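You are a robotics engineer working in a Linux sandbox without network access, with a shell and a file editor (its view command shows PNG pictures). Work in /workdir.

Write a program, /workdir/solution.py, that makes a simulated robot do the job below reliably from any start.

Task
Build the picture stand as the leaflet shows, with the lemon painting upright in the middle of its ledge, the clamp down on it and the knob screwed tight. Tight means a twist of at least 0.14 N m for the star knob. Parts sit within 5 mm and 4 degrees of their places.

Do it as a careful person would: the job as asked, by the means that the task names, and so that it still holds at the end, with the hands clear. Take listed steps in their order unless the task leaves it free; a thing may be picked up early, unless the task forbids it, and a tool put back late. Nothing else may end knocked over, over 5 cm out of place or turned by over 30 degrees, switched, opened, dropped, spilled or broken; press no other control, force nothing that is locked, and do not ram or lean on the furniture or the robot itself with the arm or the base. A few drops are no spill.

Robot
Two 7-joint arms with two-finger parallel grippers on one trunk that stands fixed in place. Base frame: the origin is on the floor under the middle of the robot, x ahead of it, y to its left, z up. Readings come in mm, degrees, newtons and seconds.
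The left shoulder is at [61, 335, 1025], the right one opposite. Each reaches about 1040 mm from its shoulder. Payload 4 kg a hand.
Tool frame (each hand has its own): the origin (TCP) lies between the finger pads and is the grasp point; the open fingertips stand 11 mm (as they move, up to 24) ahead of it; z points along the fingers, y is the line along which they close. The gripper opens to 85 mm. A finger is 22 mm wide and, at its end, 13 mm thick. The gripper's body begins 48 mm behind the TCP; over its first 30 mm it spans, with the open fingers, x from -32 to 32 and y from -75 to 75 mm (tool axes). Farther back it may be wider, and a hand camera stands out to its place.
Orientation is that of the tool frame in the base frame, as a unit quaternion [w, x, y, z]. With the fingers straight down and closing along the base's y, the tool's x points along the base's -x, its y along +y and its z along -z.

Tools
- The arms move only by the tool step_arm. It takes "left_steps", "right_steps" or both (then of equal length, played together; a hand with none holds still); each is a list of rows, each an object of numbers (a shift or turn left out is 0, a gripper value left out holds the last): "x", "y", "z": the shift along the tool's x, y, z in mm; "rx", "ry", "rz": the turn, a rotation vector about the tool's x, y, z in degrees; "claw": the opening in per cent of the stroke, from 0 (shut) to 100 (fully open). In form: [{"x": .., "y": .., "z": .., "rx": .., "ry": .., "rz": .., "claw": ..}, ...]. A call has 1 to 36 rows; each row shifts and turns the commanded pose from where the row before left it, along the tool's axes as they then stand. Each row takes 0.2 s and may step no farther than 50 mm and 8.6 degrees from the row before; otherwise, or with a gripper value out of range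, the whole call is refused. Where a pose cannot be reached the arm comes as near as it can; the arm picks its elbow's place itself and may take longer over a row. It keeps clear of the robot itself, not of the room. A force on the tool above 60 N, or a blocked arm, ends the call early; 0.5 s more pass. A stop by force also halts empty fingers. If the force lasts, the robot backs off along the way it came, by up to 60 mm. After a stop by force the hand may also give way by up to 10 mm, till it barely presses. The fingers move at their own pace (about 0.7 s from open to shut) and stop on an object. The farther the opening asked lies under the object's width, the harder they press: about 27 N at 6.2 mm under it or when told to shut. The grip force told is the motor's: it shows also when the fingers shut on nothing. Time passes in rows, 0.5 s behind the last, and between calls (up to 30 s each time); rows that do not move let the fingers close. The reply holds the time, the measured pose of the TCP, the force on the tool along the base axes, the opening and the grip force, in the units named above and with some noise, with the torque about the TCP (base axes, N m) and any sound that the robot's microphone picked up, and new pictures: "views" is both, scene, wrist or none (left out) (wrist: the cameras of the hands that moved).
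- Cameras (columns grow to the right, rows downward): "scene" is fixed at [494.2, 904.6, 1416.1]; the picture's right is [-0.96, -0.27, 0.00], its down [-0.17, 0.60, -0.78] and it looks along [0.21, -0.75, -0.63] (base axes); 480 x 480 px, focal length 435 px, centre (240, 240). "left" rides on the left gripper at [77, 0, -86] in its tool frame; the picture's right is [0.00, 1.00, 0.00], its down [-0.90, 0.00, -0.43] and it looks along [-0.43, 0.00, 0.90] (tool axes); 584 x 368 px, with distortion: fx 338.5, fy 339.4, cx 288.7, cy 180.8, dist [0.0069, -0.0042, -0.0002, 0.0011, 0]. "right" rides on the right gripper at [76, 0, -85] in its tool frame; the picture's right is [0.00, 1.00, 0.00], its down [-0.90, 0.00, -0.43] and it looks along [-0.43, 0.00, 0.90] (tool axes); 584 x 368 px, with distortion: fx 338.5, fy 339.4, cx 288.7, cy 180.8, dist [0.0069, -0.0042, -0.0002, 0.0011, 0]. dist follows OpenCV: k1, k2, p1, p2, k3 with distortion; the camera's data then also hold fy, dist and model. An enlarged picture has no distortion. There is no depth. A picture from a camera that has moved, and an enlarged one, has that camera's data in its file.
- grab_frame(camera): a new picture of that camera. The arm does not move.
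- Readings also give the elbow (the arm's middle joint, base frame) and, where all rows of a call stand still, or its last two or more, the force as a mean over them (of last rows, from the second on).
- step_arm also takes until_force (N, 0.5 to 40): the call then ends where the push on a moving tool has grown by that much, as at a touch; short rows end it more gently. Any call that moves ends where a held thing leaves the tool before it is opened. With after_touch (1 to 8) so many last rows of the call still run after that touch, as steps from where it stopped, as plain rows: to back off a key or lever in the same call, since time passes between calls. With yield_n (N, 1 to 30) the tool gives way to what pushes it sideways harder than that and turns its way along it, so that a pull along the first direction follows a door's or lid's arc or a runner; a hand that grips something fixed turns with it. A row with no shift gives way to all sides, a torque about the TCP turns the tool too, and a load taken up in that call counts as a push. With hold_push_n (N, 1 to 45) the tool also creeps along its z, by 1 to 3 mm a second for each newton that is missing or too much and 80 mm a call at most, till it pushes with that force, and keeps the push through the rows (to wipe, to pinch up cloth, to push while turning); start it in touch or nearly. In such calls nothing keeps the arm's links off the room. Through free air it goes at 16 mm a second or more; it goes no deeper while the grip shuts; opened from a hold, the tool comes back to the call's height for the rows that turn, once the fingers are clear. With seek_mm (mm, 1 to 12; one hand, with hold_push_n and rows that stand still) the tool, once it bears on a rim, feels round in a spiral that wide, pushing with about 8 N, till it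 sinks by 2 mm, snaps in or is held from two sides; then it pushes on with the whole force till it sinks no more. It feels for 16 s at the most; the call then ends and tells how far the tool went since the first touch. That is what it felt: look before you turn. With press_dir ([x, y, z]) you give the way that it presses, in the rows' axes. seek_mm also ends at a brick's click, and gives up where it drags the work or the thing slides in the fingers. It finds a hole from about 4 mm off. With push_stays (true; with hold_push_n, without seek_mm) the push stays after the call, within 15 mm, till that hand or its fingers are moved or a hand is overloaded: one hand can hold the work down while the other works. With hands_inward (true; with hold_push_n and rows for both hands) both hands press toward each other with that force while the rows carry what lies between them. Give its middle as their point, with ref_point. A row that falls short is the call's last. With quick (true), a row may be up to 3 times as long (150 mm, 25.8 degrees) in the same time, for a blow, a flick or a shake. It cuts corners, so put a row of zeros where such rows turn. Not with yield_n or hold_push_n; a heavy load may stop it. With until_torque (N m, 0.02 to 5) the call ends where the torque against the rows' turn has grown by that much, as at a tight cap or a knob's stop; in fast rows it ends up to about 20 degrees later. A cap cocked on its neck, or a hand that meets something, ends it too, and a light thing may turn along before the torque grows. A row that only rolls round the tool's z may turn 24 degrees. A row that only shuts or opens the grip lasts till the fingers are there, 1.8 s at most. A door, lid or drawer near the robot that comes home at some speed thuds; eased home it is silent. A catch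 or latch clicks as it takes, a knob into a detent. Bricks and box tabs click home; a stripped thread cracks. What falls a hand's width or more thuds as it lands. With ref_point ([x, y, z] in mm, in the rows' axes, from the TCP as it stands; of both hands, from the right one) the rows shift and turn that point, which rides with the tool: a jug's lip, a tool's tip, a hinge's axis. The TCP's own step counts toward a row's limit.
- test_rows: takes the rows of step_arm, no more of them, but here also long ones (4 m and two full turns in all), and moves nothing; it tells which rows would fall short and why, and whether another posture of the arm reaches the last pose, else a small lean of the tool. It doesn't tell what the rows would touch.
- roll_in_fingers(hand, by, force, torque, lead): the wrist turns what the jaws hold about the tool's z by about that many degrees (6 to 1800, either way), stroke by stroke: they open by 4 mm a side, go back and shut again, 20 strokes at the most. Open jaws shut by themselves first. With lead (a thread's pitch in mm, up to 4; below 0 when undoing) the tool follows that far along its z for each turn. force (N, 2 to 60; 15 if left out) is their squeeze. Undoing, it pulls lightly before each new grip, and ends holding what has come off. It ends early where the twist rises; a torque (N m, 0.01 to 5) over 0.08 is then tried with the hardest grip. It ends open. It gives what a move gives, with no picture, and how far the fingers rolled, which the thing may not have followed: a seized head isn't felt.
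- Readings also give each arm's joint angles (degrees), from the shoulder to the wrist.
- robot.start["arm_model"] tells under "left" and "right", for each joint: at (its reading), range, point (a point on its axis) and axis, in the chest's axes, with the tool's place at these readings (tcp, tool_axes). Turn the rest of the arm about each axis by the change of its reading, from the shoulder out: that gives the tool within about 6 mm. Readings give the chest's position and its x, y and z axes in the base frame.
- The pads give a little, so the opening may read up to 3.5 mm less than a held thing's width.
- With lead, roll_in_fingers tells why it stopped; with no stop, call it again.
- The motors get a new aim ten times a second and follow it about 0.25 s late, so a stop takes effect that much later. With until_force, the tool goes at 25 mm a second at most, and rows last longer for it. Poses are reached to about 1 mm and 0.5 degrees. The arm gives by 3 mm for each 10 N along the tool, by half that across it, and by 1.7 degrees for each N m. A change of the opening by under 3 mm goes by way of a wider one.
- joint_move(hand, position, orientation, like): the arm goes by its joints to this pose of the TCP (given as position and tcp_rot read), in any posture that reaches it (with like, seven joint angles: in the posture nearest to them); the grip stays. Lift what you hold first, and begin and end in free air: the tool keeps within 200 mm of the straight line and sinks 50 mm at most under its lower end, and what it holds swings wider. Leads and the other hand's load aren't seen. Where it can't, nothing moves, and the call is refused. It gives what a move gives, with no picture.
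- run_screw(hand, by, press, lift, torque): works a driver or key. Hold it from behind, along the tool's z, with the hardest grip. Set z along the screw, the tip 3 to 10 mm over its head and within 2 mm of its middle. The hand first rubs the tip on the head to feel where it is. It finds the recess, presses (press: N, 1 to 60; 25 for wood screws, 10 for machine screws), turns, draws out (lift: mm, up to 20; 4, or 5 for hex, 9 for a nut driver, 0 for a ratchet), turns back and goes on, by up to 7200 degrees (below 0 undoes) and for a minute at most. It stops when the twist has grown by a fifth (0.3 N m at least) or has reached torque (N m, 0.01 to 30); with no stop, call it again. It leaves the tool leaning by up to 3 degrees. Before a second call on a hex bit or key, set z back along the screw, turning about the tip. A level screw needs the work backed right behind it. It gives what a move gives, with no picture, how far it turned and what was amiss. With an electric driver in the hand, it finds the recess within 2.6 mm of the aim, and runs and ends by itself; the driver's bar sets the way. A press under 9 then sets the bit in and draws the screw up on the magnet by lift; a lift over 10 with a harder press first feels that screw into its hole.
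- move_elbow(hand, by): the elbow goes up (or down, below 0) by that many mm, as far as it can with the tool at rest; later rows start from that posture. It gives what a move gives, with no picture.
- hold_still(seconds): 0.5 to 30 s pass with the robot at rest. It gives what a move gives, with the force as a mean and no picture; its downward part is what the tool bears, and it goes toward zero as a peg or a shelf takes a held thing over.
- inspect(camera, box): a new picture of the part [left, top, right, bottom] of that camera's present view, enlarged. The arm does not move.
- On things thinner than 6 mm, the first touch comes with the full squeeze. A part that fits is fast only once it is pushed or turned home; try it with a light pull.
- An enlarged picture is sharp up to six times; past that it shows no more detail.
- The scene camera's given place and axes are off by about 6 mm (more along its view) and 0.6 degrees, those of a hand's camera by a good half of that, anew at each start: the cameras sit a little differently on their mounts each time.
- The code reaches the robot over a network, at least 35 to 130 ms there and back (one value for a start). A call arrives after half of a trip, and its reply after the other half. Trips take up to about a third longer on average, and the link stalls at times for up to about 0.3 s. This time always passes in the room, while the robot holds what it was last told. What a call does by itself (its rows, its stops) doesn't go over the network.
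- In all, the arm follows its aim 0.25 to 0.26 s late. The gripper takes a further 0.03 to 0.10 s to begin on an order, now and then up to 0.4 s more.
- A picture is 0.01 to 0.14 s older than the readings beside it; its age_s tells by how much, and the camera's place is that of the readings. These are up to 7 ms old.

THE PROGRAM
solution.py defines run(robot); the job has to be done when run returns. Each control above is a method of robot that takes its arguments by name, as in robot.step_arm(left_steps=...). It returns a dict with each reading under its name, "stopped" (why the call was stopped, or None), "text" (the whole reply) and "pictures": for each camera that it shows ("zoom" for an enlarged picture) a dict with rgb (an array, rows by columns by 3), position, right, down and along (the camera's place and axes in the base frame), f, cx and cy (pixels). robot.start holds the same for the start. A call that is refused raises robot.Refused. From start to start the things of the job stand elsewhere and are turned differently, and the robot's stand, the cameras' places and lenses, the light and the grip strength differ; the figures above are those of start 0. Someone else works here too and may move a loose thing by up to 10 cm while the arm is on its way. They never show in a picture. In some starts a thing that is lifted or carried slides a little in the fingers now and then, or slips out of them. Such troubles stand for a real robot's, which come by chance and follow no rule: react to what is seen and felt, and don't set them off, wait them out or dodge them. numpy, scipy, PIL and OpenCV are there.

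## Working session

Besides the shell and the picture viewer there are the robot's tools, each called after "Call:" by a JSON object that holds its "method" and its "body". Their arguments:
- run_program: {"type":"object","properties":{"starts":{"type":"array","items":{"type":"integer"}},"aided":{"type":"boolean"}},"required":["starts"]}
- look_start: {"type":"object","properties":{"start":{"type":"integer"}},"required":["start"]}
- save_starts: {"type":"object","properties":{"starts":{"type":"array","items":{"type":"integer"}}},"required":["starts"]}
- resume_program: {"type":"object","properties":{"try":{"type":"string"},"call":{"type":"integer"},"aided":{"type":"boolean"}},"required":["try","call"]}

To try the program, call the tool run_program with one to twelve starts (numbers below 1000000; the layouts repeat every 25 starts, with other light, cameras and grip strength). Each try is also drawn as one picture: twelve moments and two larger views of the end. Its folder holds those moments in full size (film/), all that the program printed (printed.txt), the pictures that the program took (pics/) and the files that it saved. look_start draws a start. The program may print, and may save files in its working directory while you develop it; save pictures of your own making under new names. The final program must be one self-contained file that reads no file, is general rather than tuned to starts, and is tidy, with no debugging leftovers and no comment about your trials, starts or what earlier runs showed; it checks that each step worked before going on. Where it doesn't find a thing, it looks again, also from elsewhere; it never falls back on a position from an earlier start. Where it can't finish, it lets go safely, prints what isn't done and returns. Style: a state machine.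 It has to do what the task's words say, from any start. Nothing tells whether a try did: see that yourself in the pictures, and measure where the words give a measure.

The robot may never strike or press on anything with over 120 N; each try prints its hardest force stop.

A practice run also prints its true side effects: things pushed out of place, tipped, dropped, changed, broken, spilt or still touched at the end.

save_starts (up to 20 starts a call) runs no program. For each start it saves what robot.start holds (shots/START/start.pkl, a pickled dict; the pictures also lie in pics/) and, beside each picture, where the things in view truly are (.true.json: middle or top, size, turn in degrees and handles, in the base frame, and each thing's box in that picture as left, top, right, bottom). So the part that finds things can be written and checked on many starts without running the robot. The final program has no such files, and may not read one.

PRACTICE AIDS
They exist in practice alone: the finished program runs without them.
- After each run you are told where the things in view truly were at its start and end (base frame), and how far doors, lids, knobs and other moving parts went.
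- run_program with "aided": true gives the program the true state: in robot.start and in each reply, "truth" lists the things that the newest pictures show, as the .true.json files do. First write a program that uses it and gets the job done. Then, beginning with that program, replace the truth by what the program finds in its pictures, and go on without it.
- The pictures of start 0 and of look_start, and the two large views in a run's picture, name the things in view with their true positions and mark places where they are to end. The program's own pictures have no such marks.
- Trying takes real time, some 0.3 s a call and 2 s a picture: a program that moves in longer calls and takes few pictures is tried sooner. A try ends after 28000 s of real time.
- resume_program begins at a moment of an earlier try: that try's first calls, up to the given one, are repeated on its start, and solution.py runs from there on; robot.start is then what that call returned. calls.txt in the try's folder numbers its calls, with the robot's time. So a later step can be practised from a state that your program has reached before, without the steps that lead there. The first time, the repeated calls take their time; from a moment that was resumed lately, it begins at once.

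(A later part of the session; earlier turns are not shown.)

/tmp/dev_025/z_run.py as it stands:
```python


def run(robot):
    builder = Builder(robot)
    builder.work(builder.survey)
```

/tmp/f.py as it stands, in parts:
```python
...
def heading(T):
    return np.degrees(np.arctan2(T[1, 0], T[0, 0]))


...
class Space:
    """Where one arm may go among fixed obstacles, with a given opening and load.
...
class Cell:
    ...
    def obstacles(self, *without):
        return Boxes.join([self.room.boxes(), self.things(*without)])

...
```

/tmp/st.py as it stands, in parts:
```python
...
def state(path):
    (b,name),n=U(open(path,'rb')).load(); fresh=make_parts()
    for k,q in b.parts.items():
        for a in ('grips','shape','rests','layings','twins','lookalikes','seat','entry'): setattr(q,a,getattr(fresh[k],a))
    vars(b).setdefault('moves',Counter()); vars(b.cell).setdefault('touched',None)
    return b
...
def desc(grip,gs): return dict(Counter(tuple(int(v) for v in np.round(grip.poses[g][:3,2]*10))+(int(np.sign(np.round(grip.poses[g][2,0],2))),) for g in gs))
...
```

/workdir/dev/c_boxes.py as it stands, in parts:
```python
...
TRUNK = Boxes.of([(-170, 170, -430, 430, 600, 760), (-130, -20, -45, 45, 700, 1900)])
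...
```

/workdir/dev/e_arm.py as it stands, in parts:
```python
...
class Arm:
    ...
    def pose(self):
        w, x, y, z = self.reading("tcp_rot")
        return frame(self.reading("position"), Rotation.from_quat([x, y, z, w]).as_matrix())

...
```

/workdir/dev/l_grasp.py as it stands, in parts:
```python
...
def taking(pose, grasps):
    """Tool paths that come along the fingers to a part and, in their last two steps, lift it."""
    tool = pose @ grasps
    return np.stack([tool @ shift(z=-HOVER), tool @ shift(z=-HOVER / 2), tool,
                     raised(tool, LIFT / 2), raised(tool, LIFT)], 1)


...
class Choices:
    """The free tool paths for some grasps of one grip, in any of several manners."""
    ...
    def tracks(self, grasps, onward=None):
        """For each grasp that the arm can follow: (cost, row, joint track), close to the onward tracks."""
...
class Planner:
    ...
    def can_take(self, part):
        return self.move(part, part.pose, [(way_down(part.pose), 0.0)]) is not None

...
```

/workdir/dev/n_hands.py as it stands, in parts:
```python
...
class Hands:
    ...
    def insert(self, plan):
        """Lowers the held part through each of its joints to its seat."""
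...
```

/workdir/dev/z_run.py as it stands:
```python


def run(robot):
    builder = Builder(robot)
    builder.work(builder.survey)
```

```bash
cd /workdir; export OPENBLAS_NUM_THREADS=1; cat /tmp/w1.py | head -30; cat > /tmp/t26.py <<'E'
import sys,glob; sys.path.insert(0,'/tmp')
from st import *
def why2(b,name):
    c=b.cell; p=b.parts[name]
    for arm in c.arms:
        sp=Space(arm.kin,c.obstacles(p),TRUNK)
        for grip in p.grips:
            al=np.arange(len(grip.cost)); paths=taking(p.pose,grip.poses)
            wrist = paths[..., :3, 3] - arm.kin.hand * paths[..., :3, 2]; st=(np.linalg.norm(wrist - arm.kin.shoulder, axis=-1) / (arm.kin.upper + arm.kin.fore)).max(1)
            take=Choices(sp,grip.poses,grip.width,[(partial(taking,p.pose),0.)],al,min(85,grip.width+7))
            print(arm.name,grip.width,len(al),'reach',desc(grip,np.flatnonzero(st<0.988)),'\n   free',desc(grip,set(take.grasp)))
            if len(take.grasp): print('   tracks',desc(grip,take.tracks(take.grasp)))
b=state('/workdir/runs/026_start27/s_choose_move_428.pkl'); print({n:(p.pose[:3,3].round(),round(heading(p.pose))) for n,p in b.parts.items() if n in('base','clamp','rest','block','knob')}); why2(b,'clamp'); print(b.planner.can_take(b.parts['clamp']))
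E
python3 /tmp/t26.py 2>&1 | cut -c1-330 | head -30
```

```text
exec(open('/tmp/st.py').read())
def why(b,name,pose=None):
    c=b.cell; pl=b.planner; p=b.parts[name]; pose=p.pose if pose is None else pose
    for arm in c.arms:
        sp=Space(arm.kin,c.obstacles(p),TRUNK)
        for grip in p.grips:
            al=np.arange(len(grip.cost))
            take=Choices(sp,grip.poses,grip.width,[(partial(taking,pose),0.0)],al,grip.width+14); put=Choices(sp,grip.poses,grip.width,[(partial(putting,w),0) for w,_ in pl.ways_in(p)],al,grip.width+14)
            both=np.intersect1d(take.grasp,put.grasp)
            print(arm.name,grip.width,len(al),'\n take',desc(grip,set(take.grasp)),'\n put',desc(grip,set(put.grasp)),'\n both',desc(grip,both))
            pt=put.tracks(np.unique(put.grasp)); print(' all put tracks',desc(grip,pt), min([v[0] for v in pt.values()],default=None))
            if len(both): print(' tracks put',desc(grip,put.tracks(both)),'take',desc(grip,take.tracks(both)))
{'base': (array([612.,  52., 740.]), -90), 'clamp': (array([ 881., -118.,  756.]), -107), 'knob': (array([ 684., -161.,  740.]), 27), 'rest': (array([ 797., -234.,  740.]), -114), 'block': (array([ 695., -245.,  740.]), 0)}
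left 50.0 630 reach {(0, 5, 9, 1): 10, (0, 5, 9, -1): 10, (0, 3, 10, 1): 16, (0, 3, 10, -1): 16, (0, 0, 10, 0): 34, (0, 7, 7, 1): 4, (0, 7, 7, -1): 4, (0, -3, 10, -1): 2, (0, -3, 10, 1): 2} 
   free {(0, 7, 7, 1): 4, (0, 7, 7, -1): 4}
   tracks {}
left 32.9 238 reach {} 
   free {}
left 54.0 250 reach {} 
   free {}
right 50.0 630 reach {(0, 5, 9, 1): 10, (0, 5, 9, -1): 10, (0, 3, 10, 1): 16, (0, 3, 10, -1): 16, (0, 0, 10, 0): 34, (0, -3, 10, -1): 16, (0, -3, 10, 1): 16, (0, 7, 7, 1): 4, (0, 7, 7, -1): 4} 
   free {(0, 7, 7, 1): 4, (0, 7, 7, -1): 4}
   tracks {}
right 32.9 238 reach {(-9, 0, 5, 1): 2, (-9, 0, 5, -1): 2} 
   free {}
right 54.0 250 reach {} 
   free {}
False
```

```bash
cd /workdir; ls; ls dev; wc -l dev/*.py solution.py; cat final.sh build.sh; grep -v ^site /tmp/syn1.txt | cut -c1-300 | tail -40; ps aux | grep python | head
```

```text
build.sh
dev
final.sh
mont.py
pics
runs
shots
solution.py
start0
tab.py
PATIENCE
RESUME
SCENE_knob.txt
a_geom.py
b_kin.py
c_boxes.py
cal7.pkl
d_plan.py
e_arm.py
f_pic.py
g_shape.py
h_parts.py
i_fit.py
j_find.py
k_cell.py
l_grasp.py
lib0.py
m_eyes.py
n_hands.py
o_main.py
off.py
t_collect.py
t_exp1.py
t_exp2.py
t_exp3.py
t_exp4.py
t_exp5.py
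t_survey.py
y_dev.py
z_run.py
    91 dev/a_geom.py
    97 dev/b_kin.py
   132 dev/c_boxes.py
   201 dev/d_plan.py
   173 dev/e_arm.py
   150 dev/f_pic.py
   102 dev/g_shape.py
   262 dev/h_parts.py
   146 dev/i_fit.py
   243 dev/j_find.py
   190 dev/k_cell.py
   444 dev/l_grasp.py
    41 dev/lib0.py
   217 dev/m_eyes.py
   450 dev/n_hands.py
   196 dev/o_main.py
    81 dev/off.py
    69 dev/t_collect.py
    51 dev/t_exp1.py
    17 dev/t_exp2.py
    16 dev/t_exp3.py
    25 dev/t_exp4.py
    18 dev/t_exp5.py
    15 dev/t_survey.py
    86 dev/y_dev.py
     5 dev/z_run.py
  3180 solution.py
  6698 total
#!/bin/bash
cd /workdir; ./build.sh abcdefghijklmno z_run.py >/dev/null; grep -v '# DEV$' solution.py > /tmp/f.py; cp /tmp/f.py solution.py
python3 -c "import ast;ast.parse(open('/workdir/solution.py').read())"; python3 -m pyflakes solution.py 2>&1 | head; wc -l solution.py; grep -n "dev_\|DEV\|open(" solution.py; awk 'length>120' solution.py | cut -c1-60
#!/bin/bash
# usage: build.sh letters [extra files]
cd /workdir/dev; L=$1; shift
cat $(for ((i=0;i<${#L};i++)); do ls ${L:$i:1}_*.py; done) "$@" > ../solution.py
python3 -c "import ast;ast.parse(open('/workdir/solution.py').read())"; wc -l ../solution.py
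== 100 [625. 115.] -83 43s base r5 mast l52 right l27 left  l69 [ledge->l33 [623. 388.]] ledge l25 rail l43 [DRAW l54 tip 18 by [0. 0.] 26 grasp [-57.   0. 164.] 16s] paint l55 [clamp->r44 [ 598. -140.]] clamp r13 knob r33 139
== 101 [645.  23.] -87 142s base l3 mast l41 right l36 left  l40 ledge l30 rail l35 [DRAW r16 tip 10 by [-20.   0.] 13 grasp [ -8.   0. 160.] 33s] paint l86 clamp r21 knob r33 195
== 102 [625.  63.] -83 55s base l9 mast l29 right l30 left  l68 [ledge->r35 [ 618. -300.]] ledge l27 rail l37 [DRAW r37 tip 18 by [-20.   0.] -26 grasp [  8.   0. 167.] 11s] paint r49 clamp r15 knob r46 89
== 103 [645.  67.] -87 38s base r14 mast l33 right l27 left  l55 ledge l17 rail l34 [DRAW r29 tip 18 by [0. 0.] -26 grasp [ 12.   0. 164.] 11s] paint r43 [clamp->r30 [596. 366.]] clamp l19 knob r32 78
== 104 [625. 123.] -83 47s [mast->l58 [531. 593.]] base l12 mast l49 right l27 left  l69 [ledge->r32 [ 646. -471.]] ledge r16 rail l45 paint l102 clamp l13 knob r37 76
== 105 [624. 139.] -97 52s base l9 mast l91 right l52 left  l84 [ledge->r35 [ 694. -419.]] ledge r17 [rail->l43 [634. 505.]] rail r39 [DRAW r28 tip 18 by [0. 0.] -26 grasp [ 12.   0. 164.] 9s] paint r40 clamp r44 knob r33 85
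== 106 [625.  31.] -83 84s base r4 mast l26 right l27 left  l44 [ledge->r30 [ 646. -467.]] ledge r17 rail l54 paint r53 [clamp->r28 [596. 340.]] clamp l17 knob r41 159
== 107 [630. -57.] -90 35s base r4 mast l26 right l28 left  l32 [ledge->r29 [ 646. -567.]] ledge r18 rail l39 [DRAW r19 tip 10 by [0. 0.] -13 grasp [  8.   0. 160.] 6s] paint r43 clamp r30 knob r53 63
== 108 [612.  87.] -90 21s base l7 mast l74 right l27 left  l77 ledge l20 rail r39 paint r73 clamp r17 knob r33 25
== 109 [625. 103.] -83 33s base l7 mast l55 right l27 left  l66 [ledge->r30 [ 646. -419.]] ledge r17 rail l50 paint r61 [clamp->r34 [ 598. -180.]] clamp r11 knob r44 106
== 110 [612.  75.] -90 27s base r11 mast l68 right l29 left  l74 [ledge->r29 [ 646. -419.]] ledge r17 rail l28 paint l98 clamp r13 knob r31 49
== 111 [645.   3.] -87 30s [mast->l50 [568. 354.]] base r13 mast l27 right l39 left  l34 [ledge->r37 [ 646. -350.]] ledge l17 rail l34 [DRAW r50 tip 18 by [-20.   0.] -26 grasp [ 12.   0. 164.] 6s] paint r51 clamp r15 knob r36 58
== 112 [625.  39.] -83 39s [clamp->r35 [ 718. -390.]] base l5 mast l27 right l54 left  l47 [ledge->r36 [ 570. -335.]] ledge l40 rail l32 [DRAW r34 tip 18 by [0. 0.] -26 grasp [  8.   0. 160.] 10s] paint r53 clamp r11 knob r37 79
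== 113 [612.  23.] -90 30s base r4 mast l41 right l29 left  l57 [ledge->r29 [ 623. -272.]] ledge r13 rail l25 paint l110 clamp r20 knob r31 47
== 114 [625. 147.] -83 20s [mast->l67 [568. 538.]] base l9 mast l56 right l42 left  l78 ledge l35 rail l45 [DRAW l41 tip 10 by [0. 0.] 13 grasp [-87.   0. 164.] 8s] paint l69 clamp r19 knob r37 36
== 115 [645. 135.] -87 28s [rail NO RELAY] base r13 mast l78 right l27 left  l73 ledge l20 [rail NO RELAY] rail ---- [DRAW r21 tip 10 by [0. 0.] -26 grasp [  8.   0. 160.] 14s] paint r49 clamp r32 knob r56 50
== 116 [645.  31.] -87 35s [clamp->r65 [ 718. -477.]] base r14 mast l27 right l26 left  l43 [ledge->r36 [ 616. -401.]] ledge r14 rail l30 [DRAW r17 tip 10 by [0. 0.] -13 grasp [ 12.   0. 164.] 9s] paint r46 clamp r13 knob r31 79
== 117 [625.  47.] -83 31s base l9 mast l28 right l27 left  l50 ledge l16 rail l40 [DRAW r29 tip 18 by [0. 0.] -26 grasp [ 12.   0. 164.] 10s] paint r43 clamp r57 [knob->r46 [ 743. -245.]] knob r52 53
== 118 [654.  78.] -97 45s base l4 mast l60 right l30 left  l62 [ledge->r28 [ 570. -278.]] ledge l22 rail r57 [DRAW r33 tip 18 by [-20.   0.] -26 grasp [ 12.   0. 164.] 9s] paint r41 clamp r16 knob r36 71
== 119 [618. -57.] -97 55s base l3 mast l43 right l28 left  l42 ledge r60 rail r52 [DRAW r47 tip 18 by [0. 0.] -52 grasp [  3.   0. 164.] 16s] paint r49 clamp r17 knob r50 PUSH r6 left (np.float64(44.470989340815514), np.float64(15.6)) 76
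agent     4481  0.0  0.0   4320  2648 ?        S    03:37   0:00 grep python
```

```bash
cd /workdir; cat dev/l_grasp.py
```

```text
# ----------------------------------------------------------- grasp planning

HOVER = 70.0
LIFT = 70.0
SLACK = 14.0
KNOB_ROOM = 45.0
SITES = ((630.0, -90.0), (612.0, -90.0), (625.0, -83.0), (645.0, -87.0), (618.0, -97.0))


def raised(T, height):
    T = T.copy()
    T[..., 2, 3] += height
    return T


def stations(*poses, spacing=35.0):
    """Poses along straight lines through the given ones."""
    out = [poses[0]]
    for a, b in zip(poses, poses[1:]):
        n = int(np.ceil(difference(a, b)[0] / spacing + 1e-6))
        out += [between(a, b, (k + 1) / n) for k in range(n)]
    return out


def taking(pose, grasps):
    """Tool paths that come along the fingers to a part and, in their last two steps, lift it."""
    tool = pose @ grasps
    return np.stack([tool @ shift(z=-HOVER), tool @ shift(z=-HOVER / 2), tool,
                     raised(tool, LIFT / 2), raised(tool, LIFT)], 1)


def tipped(painting, angle):
    """The painting's pose when its rest is tipped over one edge of its foot."""
    foot = shift(0.0, -35.0 * np.sign(angle), 0.0) @ inv(IN_REST)
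    return painting @ foot @ turn(EX, angle) @ inv(foot)


def dragged(painting, angle, goal, last):
    """The painting's poses as it slides in its tipped rest to the goal and is raised to the last angle."""
    return [tipped(between(painting, goal, t), angle + share * (last - angle))
            for t, share in ((0.0, 0.0), (0.35, 0.0), (0.7, 0.0), (1.0, 0.0), (1.0, 0.5), (1.0, 1.0))]


def tipping(painting, angle, grasps):
    """Tool poses that reach slantwise over the painting's top and tip it nearly in line with the fingers."""
    side = np.sign(angle)
    top = shift(0.0, 8.6 * side, 160.0)

    def astride(share):
        slant = top @ turn(EX, (1.0 - share) * (angle + 8.0 * side)) @ inv(top)
        return (tipped(painting, share * angle) @ slant
                @ shift(0.0, -14.0 * side * (1.0 - share), -8.0 * (1.0 - share ** 3)) @ grasps)

    return [astride(0.0) @ shift(z=-back) for back in (55.0, 30.0)] + [astride(s) for s in (0.0, 0.4, 0.75)]


def drawing(painting, angle, goal, last, grasps):
    """Tool paths that tip the painting, slide it to the goal and let it stand up again."""
    return np.stack(tipping(painting, angle, grasps) + [T @ grasps for T in dragged(painting, angle, goal, last)]
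                    + tipping(goal, last, grasps)[::-1], 1)


def pushing(rest, goal, pushers):
    """Tool paths that come down before the rest, push it to the goal and draw back."""
    before = rest @ shift(y=-8.0 * np.sign(rest[0, 1])) @ pushers
    way = [between(rest, goal, t) for t in (0.0, 0.35, 0.7, 1.0)]
    coming = np.stack([before @ shift(z=-back) for back in (HOVER, HOVER / 2, 0.0)], 1)
    return np.concatenate([coming, putting(way, pushers)], 1)


def putting(way, grasps):
    """Tool paths that carry a part along its way and, in their last two steps, draw back."""
    tool = way[-1] @ grasps
    return np.stack([T @ grasps for T in way] + [tool @ shift(z=-25.0), tool @ shift(z=-60.0)], 1)


def resuming(pose, way, grasps):
    """Tool paths that come to a part and carry it on along its way."""
    return np.concatenate([taking(pose, grasps)[:, :3], putting(way, grasps)], 1)


def reach_costs(kin, paths):
    """What the arm's stretch along each tool path costs; infinite beyond its reach."""
    wrist = paths[..., :3, 3] - kin.hand * paths[..., :3, 2]
    stretch = np.linalg.norm(wrist - kin.shoulder, axis=-1) / (kin.upper + kin.fore)
    most, least = stretch.max(-1), stretch.min(-1)
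    return np.where((most < 0.988) & (least > 0.38),
                    250.0 * np.maximum(most - 0.92, 0.0) + 150.0 * np.maximum(0.5 - least, 0.0), np.inf)


def working_hand(width, opening):
    return Boxes.join([finger_boxes(opening), finger_boxes(width), PALM.grown(2.0), WRIST.grown(2.0)])


def height_over_table(hand, T):
    extent = np.abs(T[:, 2, :3]) @ hand.half.T + hand.radius
    return (T[:, 2, :3] @ hand.centre.T - extent).min(1) + T[:, 2, 3] - TABLE_HEIGHT


class Choices:
    """The free tool paths for some grasps of one grip, in any of several manners."""

    def __init__(self, space, poses, width, manners, grasps, opening):
        self.space = space
        self.paths = np.concatenate([make(poses[grasps]) for make, _ in manners])
        self.grasp = np.tile(grasps, len(manners))
        self.manner = np.repeat(np.arange(len(manners)), len(grasps))
        self.cost = np.array([cost for _, cost in manners])[self.manner] + reach_costs(space.kin, self.paths)
        self.keep(np.isfinite(self.cost))
        hand, room = working_hand(width, opening), np.full(len(self.cost), 8.0)
        for k in np.roll(np.arange(self.paths.shape[1]), 3):
            above = height_over_table(hand, self.paths[:, k]) > 1.8
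            self.keep(above)
            room = np.minimum(room[above], gap(hand.at(self.paths[:, k]), space.above_table, 8.0))
            self.keep(room > 2.0)
            room = room[room > 2.0]
        self.cost += 4.0 * (8.0 - room)

    def keep(self, which):
        self.paths, self.grasp, self.manner, self.cost = (
            v[which] for v in (self.paths, self.grasp, self.manner, self.cost))

    def least_costs(self, count):
        least = np.full(count, np.inf)
        np.minimum.at(least, self.grasp, self.cost)
        return least

    def tracks(self, grasps, onward=None):
        """For each grasp that the arm can follow: (cost, row, joint track), close to the onward tracks."""
        rows = [np.flatnonzero(self.grasp == g) for g in grasps]
        rows = np.array([r for group in rows for r in group[np.argsort(self.cost[group])[:3]]], int)
        near = np.array([onward[g][2][0] for g in self.grasp[rows]]) if onward else None
        best = {}
        for i, cost, track in self.space.tracks(self.paths[rows], near):
            grasp, cost = self.grasp[rows[i]], cost + self.cost[rows[i]]
            if cost < best.get(grasp, (np.inf,))[0]:
                best[grasp] = cost, rows[i], track
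        return best


@dataclass
class Plan:
    """How an arm takes a part and where it puts it; the purpose is to lay, fit, draw or push it."""

    cost: float
    arm: Arm
    part: Part
    width: float
    opening: float
    grasp: np.ndarray
    take_path: np.ndarray
    take_track: np.ndarray
    way: list
    put_track: np.ndarray
    purpose: str = "lay"

    @property
    def fits(self):
        return self.purpose == "fit"


def plan_move(arm, space, part, pose, ways, slack=SLACK, bias=None, limit=np.inf):
    """The cheapest plan to take the part at the pose and carry it along one of the ways, each with a cost."""
    best = None
    for grip in part.grips:
        costs = grip.cost if bias is None else grip.cost + bias(grip)
        opening = min(85.0, grip.width + slack)
        take = Choices(space, grip.poses, grip.width, [(partial(taking, pose), 0.0)],
                       np.flatnonzero(costs < limit), opening)
        lower = costs + take.least_costs(len(costs))
        put = Choices(space, grip.poses, grip.width, [(partial(putting, way), cost) for way, cost in ways],
                      np.flatnonzero(lower < limit), min(85.0, grip.width + SLACK))
        lower += put.least_costs(len(costs))
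        order = np.argsort(lower)[:400]
        for batch in np.split(order, np.arange(16, len(order), 16)):
            batch = batch[lower[batch] + 6.0 < limit]
            if not len(batch):
                break
            puts = put.tracks(batch)
            for g, (cost, row, track) in take.tracks(puts, puts).items():
                cost += costs[g] + puts[g][0]
                if cost < limit:
                    limit = cost
                    best = Plan(cost, arm, part, grip.width, opening, grip.poses[g], take.paths[row], track,
                                ways[put.manner[puts[g][1]]][0], puts[g][2])
    return best


def way_in(part, beam, twin):
    """The poses through which a part goes from free air to its seat."""
    seat = beam @ part.seat
    if part.name == "painting":
        return stations(seat @ shift(0, -30, 40), seat @ shift(0, -4, 30), seat)
    return [T @ twin for T in stations(seat @ shift(z=part.entry + 32.0), seat)]


def way_down(pose):
    return stations(raised(pose, LIFT - 1.0), pose)


def along_the_stud(grip):
    """Bars all grasps of the knob but those that it can be turned in."""
    return np.where((grip.poses[:, 2, 2] < -0.99) & (grip.width == 27.0), 0.0, np.inf)


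class Planner:
    """Chooses the stand's site and the moves that bring each part to it."""

    def __init__(self, cell):
        self.cell, self.parts, self.room = cell, cell.parts, cell.room

    def move(self, part, pose, ways, bias=None):
        """The best plan of either arm, or None."""
        obstacles, best, rest = self.cell.obstacles(part), None, self.parts["rest"]
        if in_its_rest(part, pose):
            obstacles = Boxes.join([self.cell.obstacles(part, rest), rest.shape.boxes.at(rest_under(pose))])
        arms = sorted(self.cell.arms, key=lambda arm: np.linalg.norm(arm.kin.shoulder - pose[:3, 3]))
        for slack in (SLACK, SLACK / 2):
            for arm in arms:
                best = plan_move(arm, Space(arm.kin, obstacles, TRUNK), part, pose, ways, slack, bias,
                                 best.cost if best else 220.0) or best
            if best:
                break
        return best

    def stroke(self, purpose, part, poses, costs, width, opening, manners, goal):
        """The best plan of either arm for one unbroken tool path, or None."""
        best = None
        for arm in self.cell.arms:
            choices = Choices(Space(arm.kin, self.cell.obstacles(part), TRUNK), poses, width, manners,
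                              np.flatnonzero(np.isfinite(costs)), opening)
            choices.keep(gap(hand_boxes(opening).at(choices.paths[:, 2]), part.boxes()) > 2.0)
            lower = costs + choices.least_costs(len(costs))
            order = np.argsort(lower)[:min(96, np.isfinite(lower).sum())]
            for batch in np.split(order, np.arange(16, len(order), 16)):
                if not len(batch) or (best and lower[batch[0]] > best.cost):
                    break
                for g, (cost, row, track) in choices.tracks(batch).items():
                    if best is None or cost + costs[g] < best.cost:
                        best = Plan(cost + costs[g], arm, part, width, opening, poses[g], choices.paths[row],
                                    track, [goal], track, purpose)
        return best

    def can_take(self, part):
        return self.move(part, part.pose, [(way_down(part.pose), 0.0)]) is not None

    def ways_in(self, part):
        beam = self.parts["base"].pose @ BEAM
        return [(way_in(part, beam, twin), 0.0) for twin in part.twins]

    def ways_down(self, plan):
        """The plan's way to lay its part down; the knob's leads to wherever its block is now."""
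        if plan.part.name == "knob" and plan.way[-1][2, 2] > 0.99:
            spots = self.spots(plan.part, self.parts["base"].pose, [np.eye(4)])
            return [(way_down(pose), cost) for pose, cost in spots]
        return [(plan.way, 0.0)]

    def fitting(self, part, pose):
        """A plan that takes the part at the pose straight to its seat, or None."""
        plan = self.move(part, pose, self.ways_in(part), along_the_stud if part.name == "knob" else None)
        if plan:
            plan.purpose = "fit"
        return plan

    def fitting_on(self, part):
        """A plan that takes hold of a part that is stuck on the stand and carries it on to its seat, or None."""
        seat = self.parts["base"].pose @ BEAM @ part.seat
        manners = [(partial(resuming, part.pose, stations(part.pose @ shift(z=10.0), seat)), 0.0)]
        plans = [self.stroke("fit", part, grip.poses, grip.cost, grip.width, grip.width + SLACK, manners, seat)
                 for grip in part.grips]
        return min(filter(None, plans), key=lambda plan: plan.cost, default=None)

    def onward(self, plan, ways):
        """Plans the rest of a move anew for the part as it now sits in the fingers; tells whether it could."""
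        arm, grasp = plan.arm, inv(plan.part.hold)
        space, found = Space(arm.kin, self.cell.obstacles(), TRUNK), []
        for way, cost in ways:
            put = Choices(space, grasp[None], plan.width, [(partial(putting, way), cost)], [0], plan.width + SLACK)
            found += [(total, way, track) for total, _, track in put.tracks([0], {0: (0, 0, [arm.joints])}).values()]
        if found:
            plan.grasp, (_, plan.way, plan.put_track) = grasp, min(found, key=lambda f: f[0])
        return bool(found)

    @contextmanager
    def imagining(self, site, part):
        """The table as it will be when the part's turn comes, with the stand at the site."""
        poses = {name: other.pose for name, other in self.parts.items()}
        self.parts["base"].pose = site
        for name in ORDER[:ORDER.index(part.name)]:
            if not self.parts[name].fitted:
                self.parts[name].pose = site @ BEAM @ self.parts[name].seat
        try:
            yield
        finally:
            for name, pose in poses.items():
                self.parts[name].pose = pose

    def room_at(self, part, poses, things):
        """The room around the part at each pose; none where it would reach over the table's edge."""
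        boxes = part.shape.boxes.at(poses)
        nearest = (boxes.centre[..., 0] - (np.abs(boxes.axes[..., 0, :]) * boxes.half).sum(-1)).min(1)
        return np.minimum(gap(boxes, things, 130.0), 3.0 * (nearest - self.room.front))

    def standing(self, *without):
        """The obstacles over the table's top."""
        obstacles = self.cell.obstacles(*without)
        return obstacles.some(obstacles.centre[:, 2] > TABLE_HEIGHT)

    def can_drag(self, painting, angle, goal):
        rest = self.parts["rest"]
        both = Boxes.join([painting.shape.boxes, rest.shape.boxes.at(inv(IN_REST))])
        both = both.at(np.array(dragged(stood_up(painting.pose), angle, goal, 0.0)))
        return gap(both, self.standing(painting, rest)).min() > 6.0

    def nearer_places(self, painting):
        """Places to slide the painting to in its rest; those that leave the rest in order come first."""
        home, found = stood_up(painting.pose) @ inv(self.cell.drawn), []
        for x, y, yaw in itertools.product((0, -20, -34, -42, -70, -100), (0, 24, -24), range(-52, 53, 13)):
            pose = moved(home @ turn(EZ, yaw), (x, y, 0.0))
            if not close_to(pose, painting.pose, 8.0, 6.0) and self.can_drag(painting, 0.0, pose):
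                cost = 0.4 * np.hypot(x, y) + 0.2 * abs(y) + 0.8 * abs(yaw)
                found.append((pose, cost + 150.0 * (not close_to(pose, home, 42.5, 26.5))))
        return sorted(found, key=lambda spot: spot[1])

    def drawing_near(self, painting, site):
        """A plan that slides the painting in its rest to where it can be lifted out upright and fitted."""
        grip, start, side = painting.grips[0], stood_up(painting.pose), np.sign(painting.pose[0, 1])
        costs = np.where((grip.poses[:, 2, 3] > 140.0) & (grip.poses[:, 2, 2] < -0.45), grip.cost, np.inf)
        spots = self.good_spots(painting, site, self.nearer_places(painting))
        while some := sorted(itertools.islice(spots, 5), key=lambda spot: spot[1]):
            for goal, _ in some:
                manners = [(partial(drawing, start, side * angle, goal, side * last), angle + 0.6 * last)
                           for angle in (0, 10, 18, 25, 31, 37) if self.can_drag(painting, side * angle, goal)
                           for last in {0, angle // 2, angle}]
                plan = self.stroke("draw", painting, grip.poses, costs, grip.width, grip.width + 40.0, manners, goal)
                if plan:
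                    return plan
        return None

    def pushing_back(self, rest):
        """A plan that pushes the empty rest toward its place with shut fingers, off its middle to turn it."""
        side, back = np.sign(rest.pose[0, 1]), inv(self.cell.drawn)
        yaw = 0.7 * heading(back)
        advance = max(0.7 * side * back[1, 3], 70.0 * abs(np.radians(yaw)))
        touch = np.array([np.clip(5.0 * side * yaw, -48.0, 48.0), -35.0 * side, 0.0])
        ends, pushers = [(x, y, fingertip(0.0)) for x in (-11, 11) for y in (-13, 13)], []
        for pitch, slant, roll in itertools.product((50, 65, 80), (0, 25, -25, 50, -50), (0, 90, 180, 270)):
            T = turn(EZ, 90.0 * side + slant) @ turn(EY, 90.0 + pitch) @ turn(EZ, roll)
            tips = apply(T, ends)
            foremost = tips[np.argmax(side * tips[:, 1])]
            pushers.append(moved(T, touch - (*foremost[:2], tips[:, 2].min() - 4.0)))
        goal = rest.pose @ shift(y=side * advance) @ turn(EZ, yaw)
        return self.stroke("push", rest, np.array(pushers), np.zeros(len(pushers)), 0.0, 0.0,
                           [(partial(pushing, rest.pose, goal), 0.0)], goal)

    def spots(self, part, site, rests):
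        """Free places to lay the part down, as (pose, cost), the handiest first."""
        if in_its_rest(part, part.pose):
            return self.nearer_places(part)
        things = Boxes.join([self.standing(part), self.parts["base"].shape.boxes.at(site).grown(20.0)])
        xy = np.mgrid[self.room.front + 40.0:800.0:30.0, self.room.wall + 120.0:640.0:35.0].reshape(2, -1).T
        block, found = self.parts["block"].pose, []
        for rest, yaw in itertools.product(rests, np.arange(0.0, 180.0 if part.name == "rail" else 360.0, 30.0)):
            if part.name == "knob" and rest[2, 2] > 0.99 and block is not None:
                found.append((block @ IN_BLOCK @ turn(EZ, yaw), 0.0))
                continue
            poses = np.tile(frame((0, 0, self.room.table), rot(EZ, yaw)) @ rest, (len(xy), 1, 1))
            poses[:, :2, 3] += xy
            room = self.room_at(part, poses, things)
            for y, extra in ((site[1, 3] + 300.0, 0.0), (site[1, 3] - 300.0, 0.0), (0.0, 25.0)):
                cost = extra + np.hypot(0.2 * (xy[:, 0] - 610.0), 0.08 * (xy[:, 1] - y))
                cost += np.interp(room, (0.0, 60.0, 130.0), (50.0, 14.0, 0.0))
                cost[(room < 24.0) | (np.abs(xy[:, 1] - y) > (130.0 if extra else 300.0))] = np.inf
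                if np.isfinite(cost.min()):
                    found.append((poses[cost.argmin()], cost.min()))
        return sorted(found, key=lambda spot: spot[1])

    def good_spots(self, part, site, spots):
        """Those of the spots from which the part can be fitted, with the cost of that added."""
        for pose, cost in spots:
            with self.imagining(site, part):
                plan = self.fitting(part, pose)
            if plan:
                yield pose, cost + plan.cost

    def relay(self, part, site):
        """A plan that lays the part down where it can be fitted from, or else one move nearer to that."""
        def to(spots, pose):
            return self.move(part, pose, [(way_down(T), 0.5 * cost) for T, cost in spots]) if spots else None

        if in_its_rest(part, part.pose):
            return self.drawing_near(part, site)
        good = list(self.good_spots(part, site, self.spots(part, site, part.layings[:1])))
        plan = to(good, part.pose)
        if plan or not self.can_take(part):
            return plan
        legs = []
        for pose, cost in self.spots(part, site, part.layings):
            same_side = any(pose[2, :3] @ (part.pose @ twin)[2, :3] > 0.9 for twin in part.twins)
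            near = np.linalg.norm(apply(pose, part.shape.middle) - apply(part.pose, part.shape.middle)) < 60.0
            leg = to([(pose, cost)], part.pose)
            if leg and (any(self.good_spots(part, site, [(pose, cost)])) or to(good, pose)):
                return leg
            if leg and not (same_side and near):
                legs.append((leg.cost + 100.0 * same_side, leg))
        return min(legs, key=lambda leg: leg[0])[1] if legs else None

    def sites(self):
        """Places for the stand, facing the robot, as (pose, cost, parts in the way)."""
        base, ys = self.parts["base"], np.arange(self.room.wall + 440.0, 170.0, 4.0)
        loose = [self.parts[name] for name in ORDER if name != "painting"]
        kept = self.cell.things(base, *loose)
        if abs(wrap(heading(base.pose) + 90.0)) < 15.0 and 590.0 < base.pose[0, 3] < 670.0:
            yield base.pose, 0.0, []
        for x, yaw in SITES:
            poses = np.array([frame((max(x, self.room.front + 90.0), y, self.room.table), rot(EZ, yaw)) for y in ys])
            boxes = base.shape.boxes.at(poses)
            rooms = np.array([gap(boxes, part.boxes(), 35.0) for part in loose])
            cost = 0.1 * np.abs(ys - 30.0) + np.where(rooms < 7.0, 150.0, 0.05 * (35.0 - rooms) ** 2).sum(0)
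            cost += 12.0 * (KNOB_ROOM - gap(boxes, self.parts["knob"].boxes(), KNOB_ROOM).clip(0.0))
            best = np.where(gap(boxes, kept) > 20.0, cost, 1e4).argmin()
            yield poses[best], 60.0 + cost[best], [part for part, room in zip(loose, rooms[:, best]) if room < 7.0]

    def choose_site(self):
        """The best site, and the parts that have to be laid elsewhere before the stand is built there."""
        base, best = self.parts["base"], (np.inf, None, None)
        for site, cost, awkward in self.sites():
            if site is not base.pose and not self.move(base, base.pose, [(way_down(site), 0.0)]):
                cost += 500.0
            for part in (self.parts[name] for name in ORDER):
                if cost >= best[0]:
                    break
                with self.imagining(site, part):
                    plan = part not in awkward and self.fitting(part, part.pose)
                    if not (plan or part in awkward or part.name == "painting" or self.can_take(part)):
                        awkward.append(part)
                    spots = [] if plan else self.spots(part, site, part.layings[:1])
                cost += plan.cost if plan else 120.0 + next(self.good_spots(part, site, spots), (None, 2000.0))[1]
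                if part in awkward:
                    cost += 500.0 * (part.name == "knob") + 1000.0 * (not self.can_take(part))
            print("site", site[:2, 3].round(), round(heading(site)), round(cost), [p.name for p in awkward])  # DEV
            if cost < best[0]:
                best = cost, site, awkward
        return best[1:]
```

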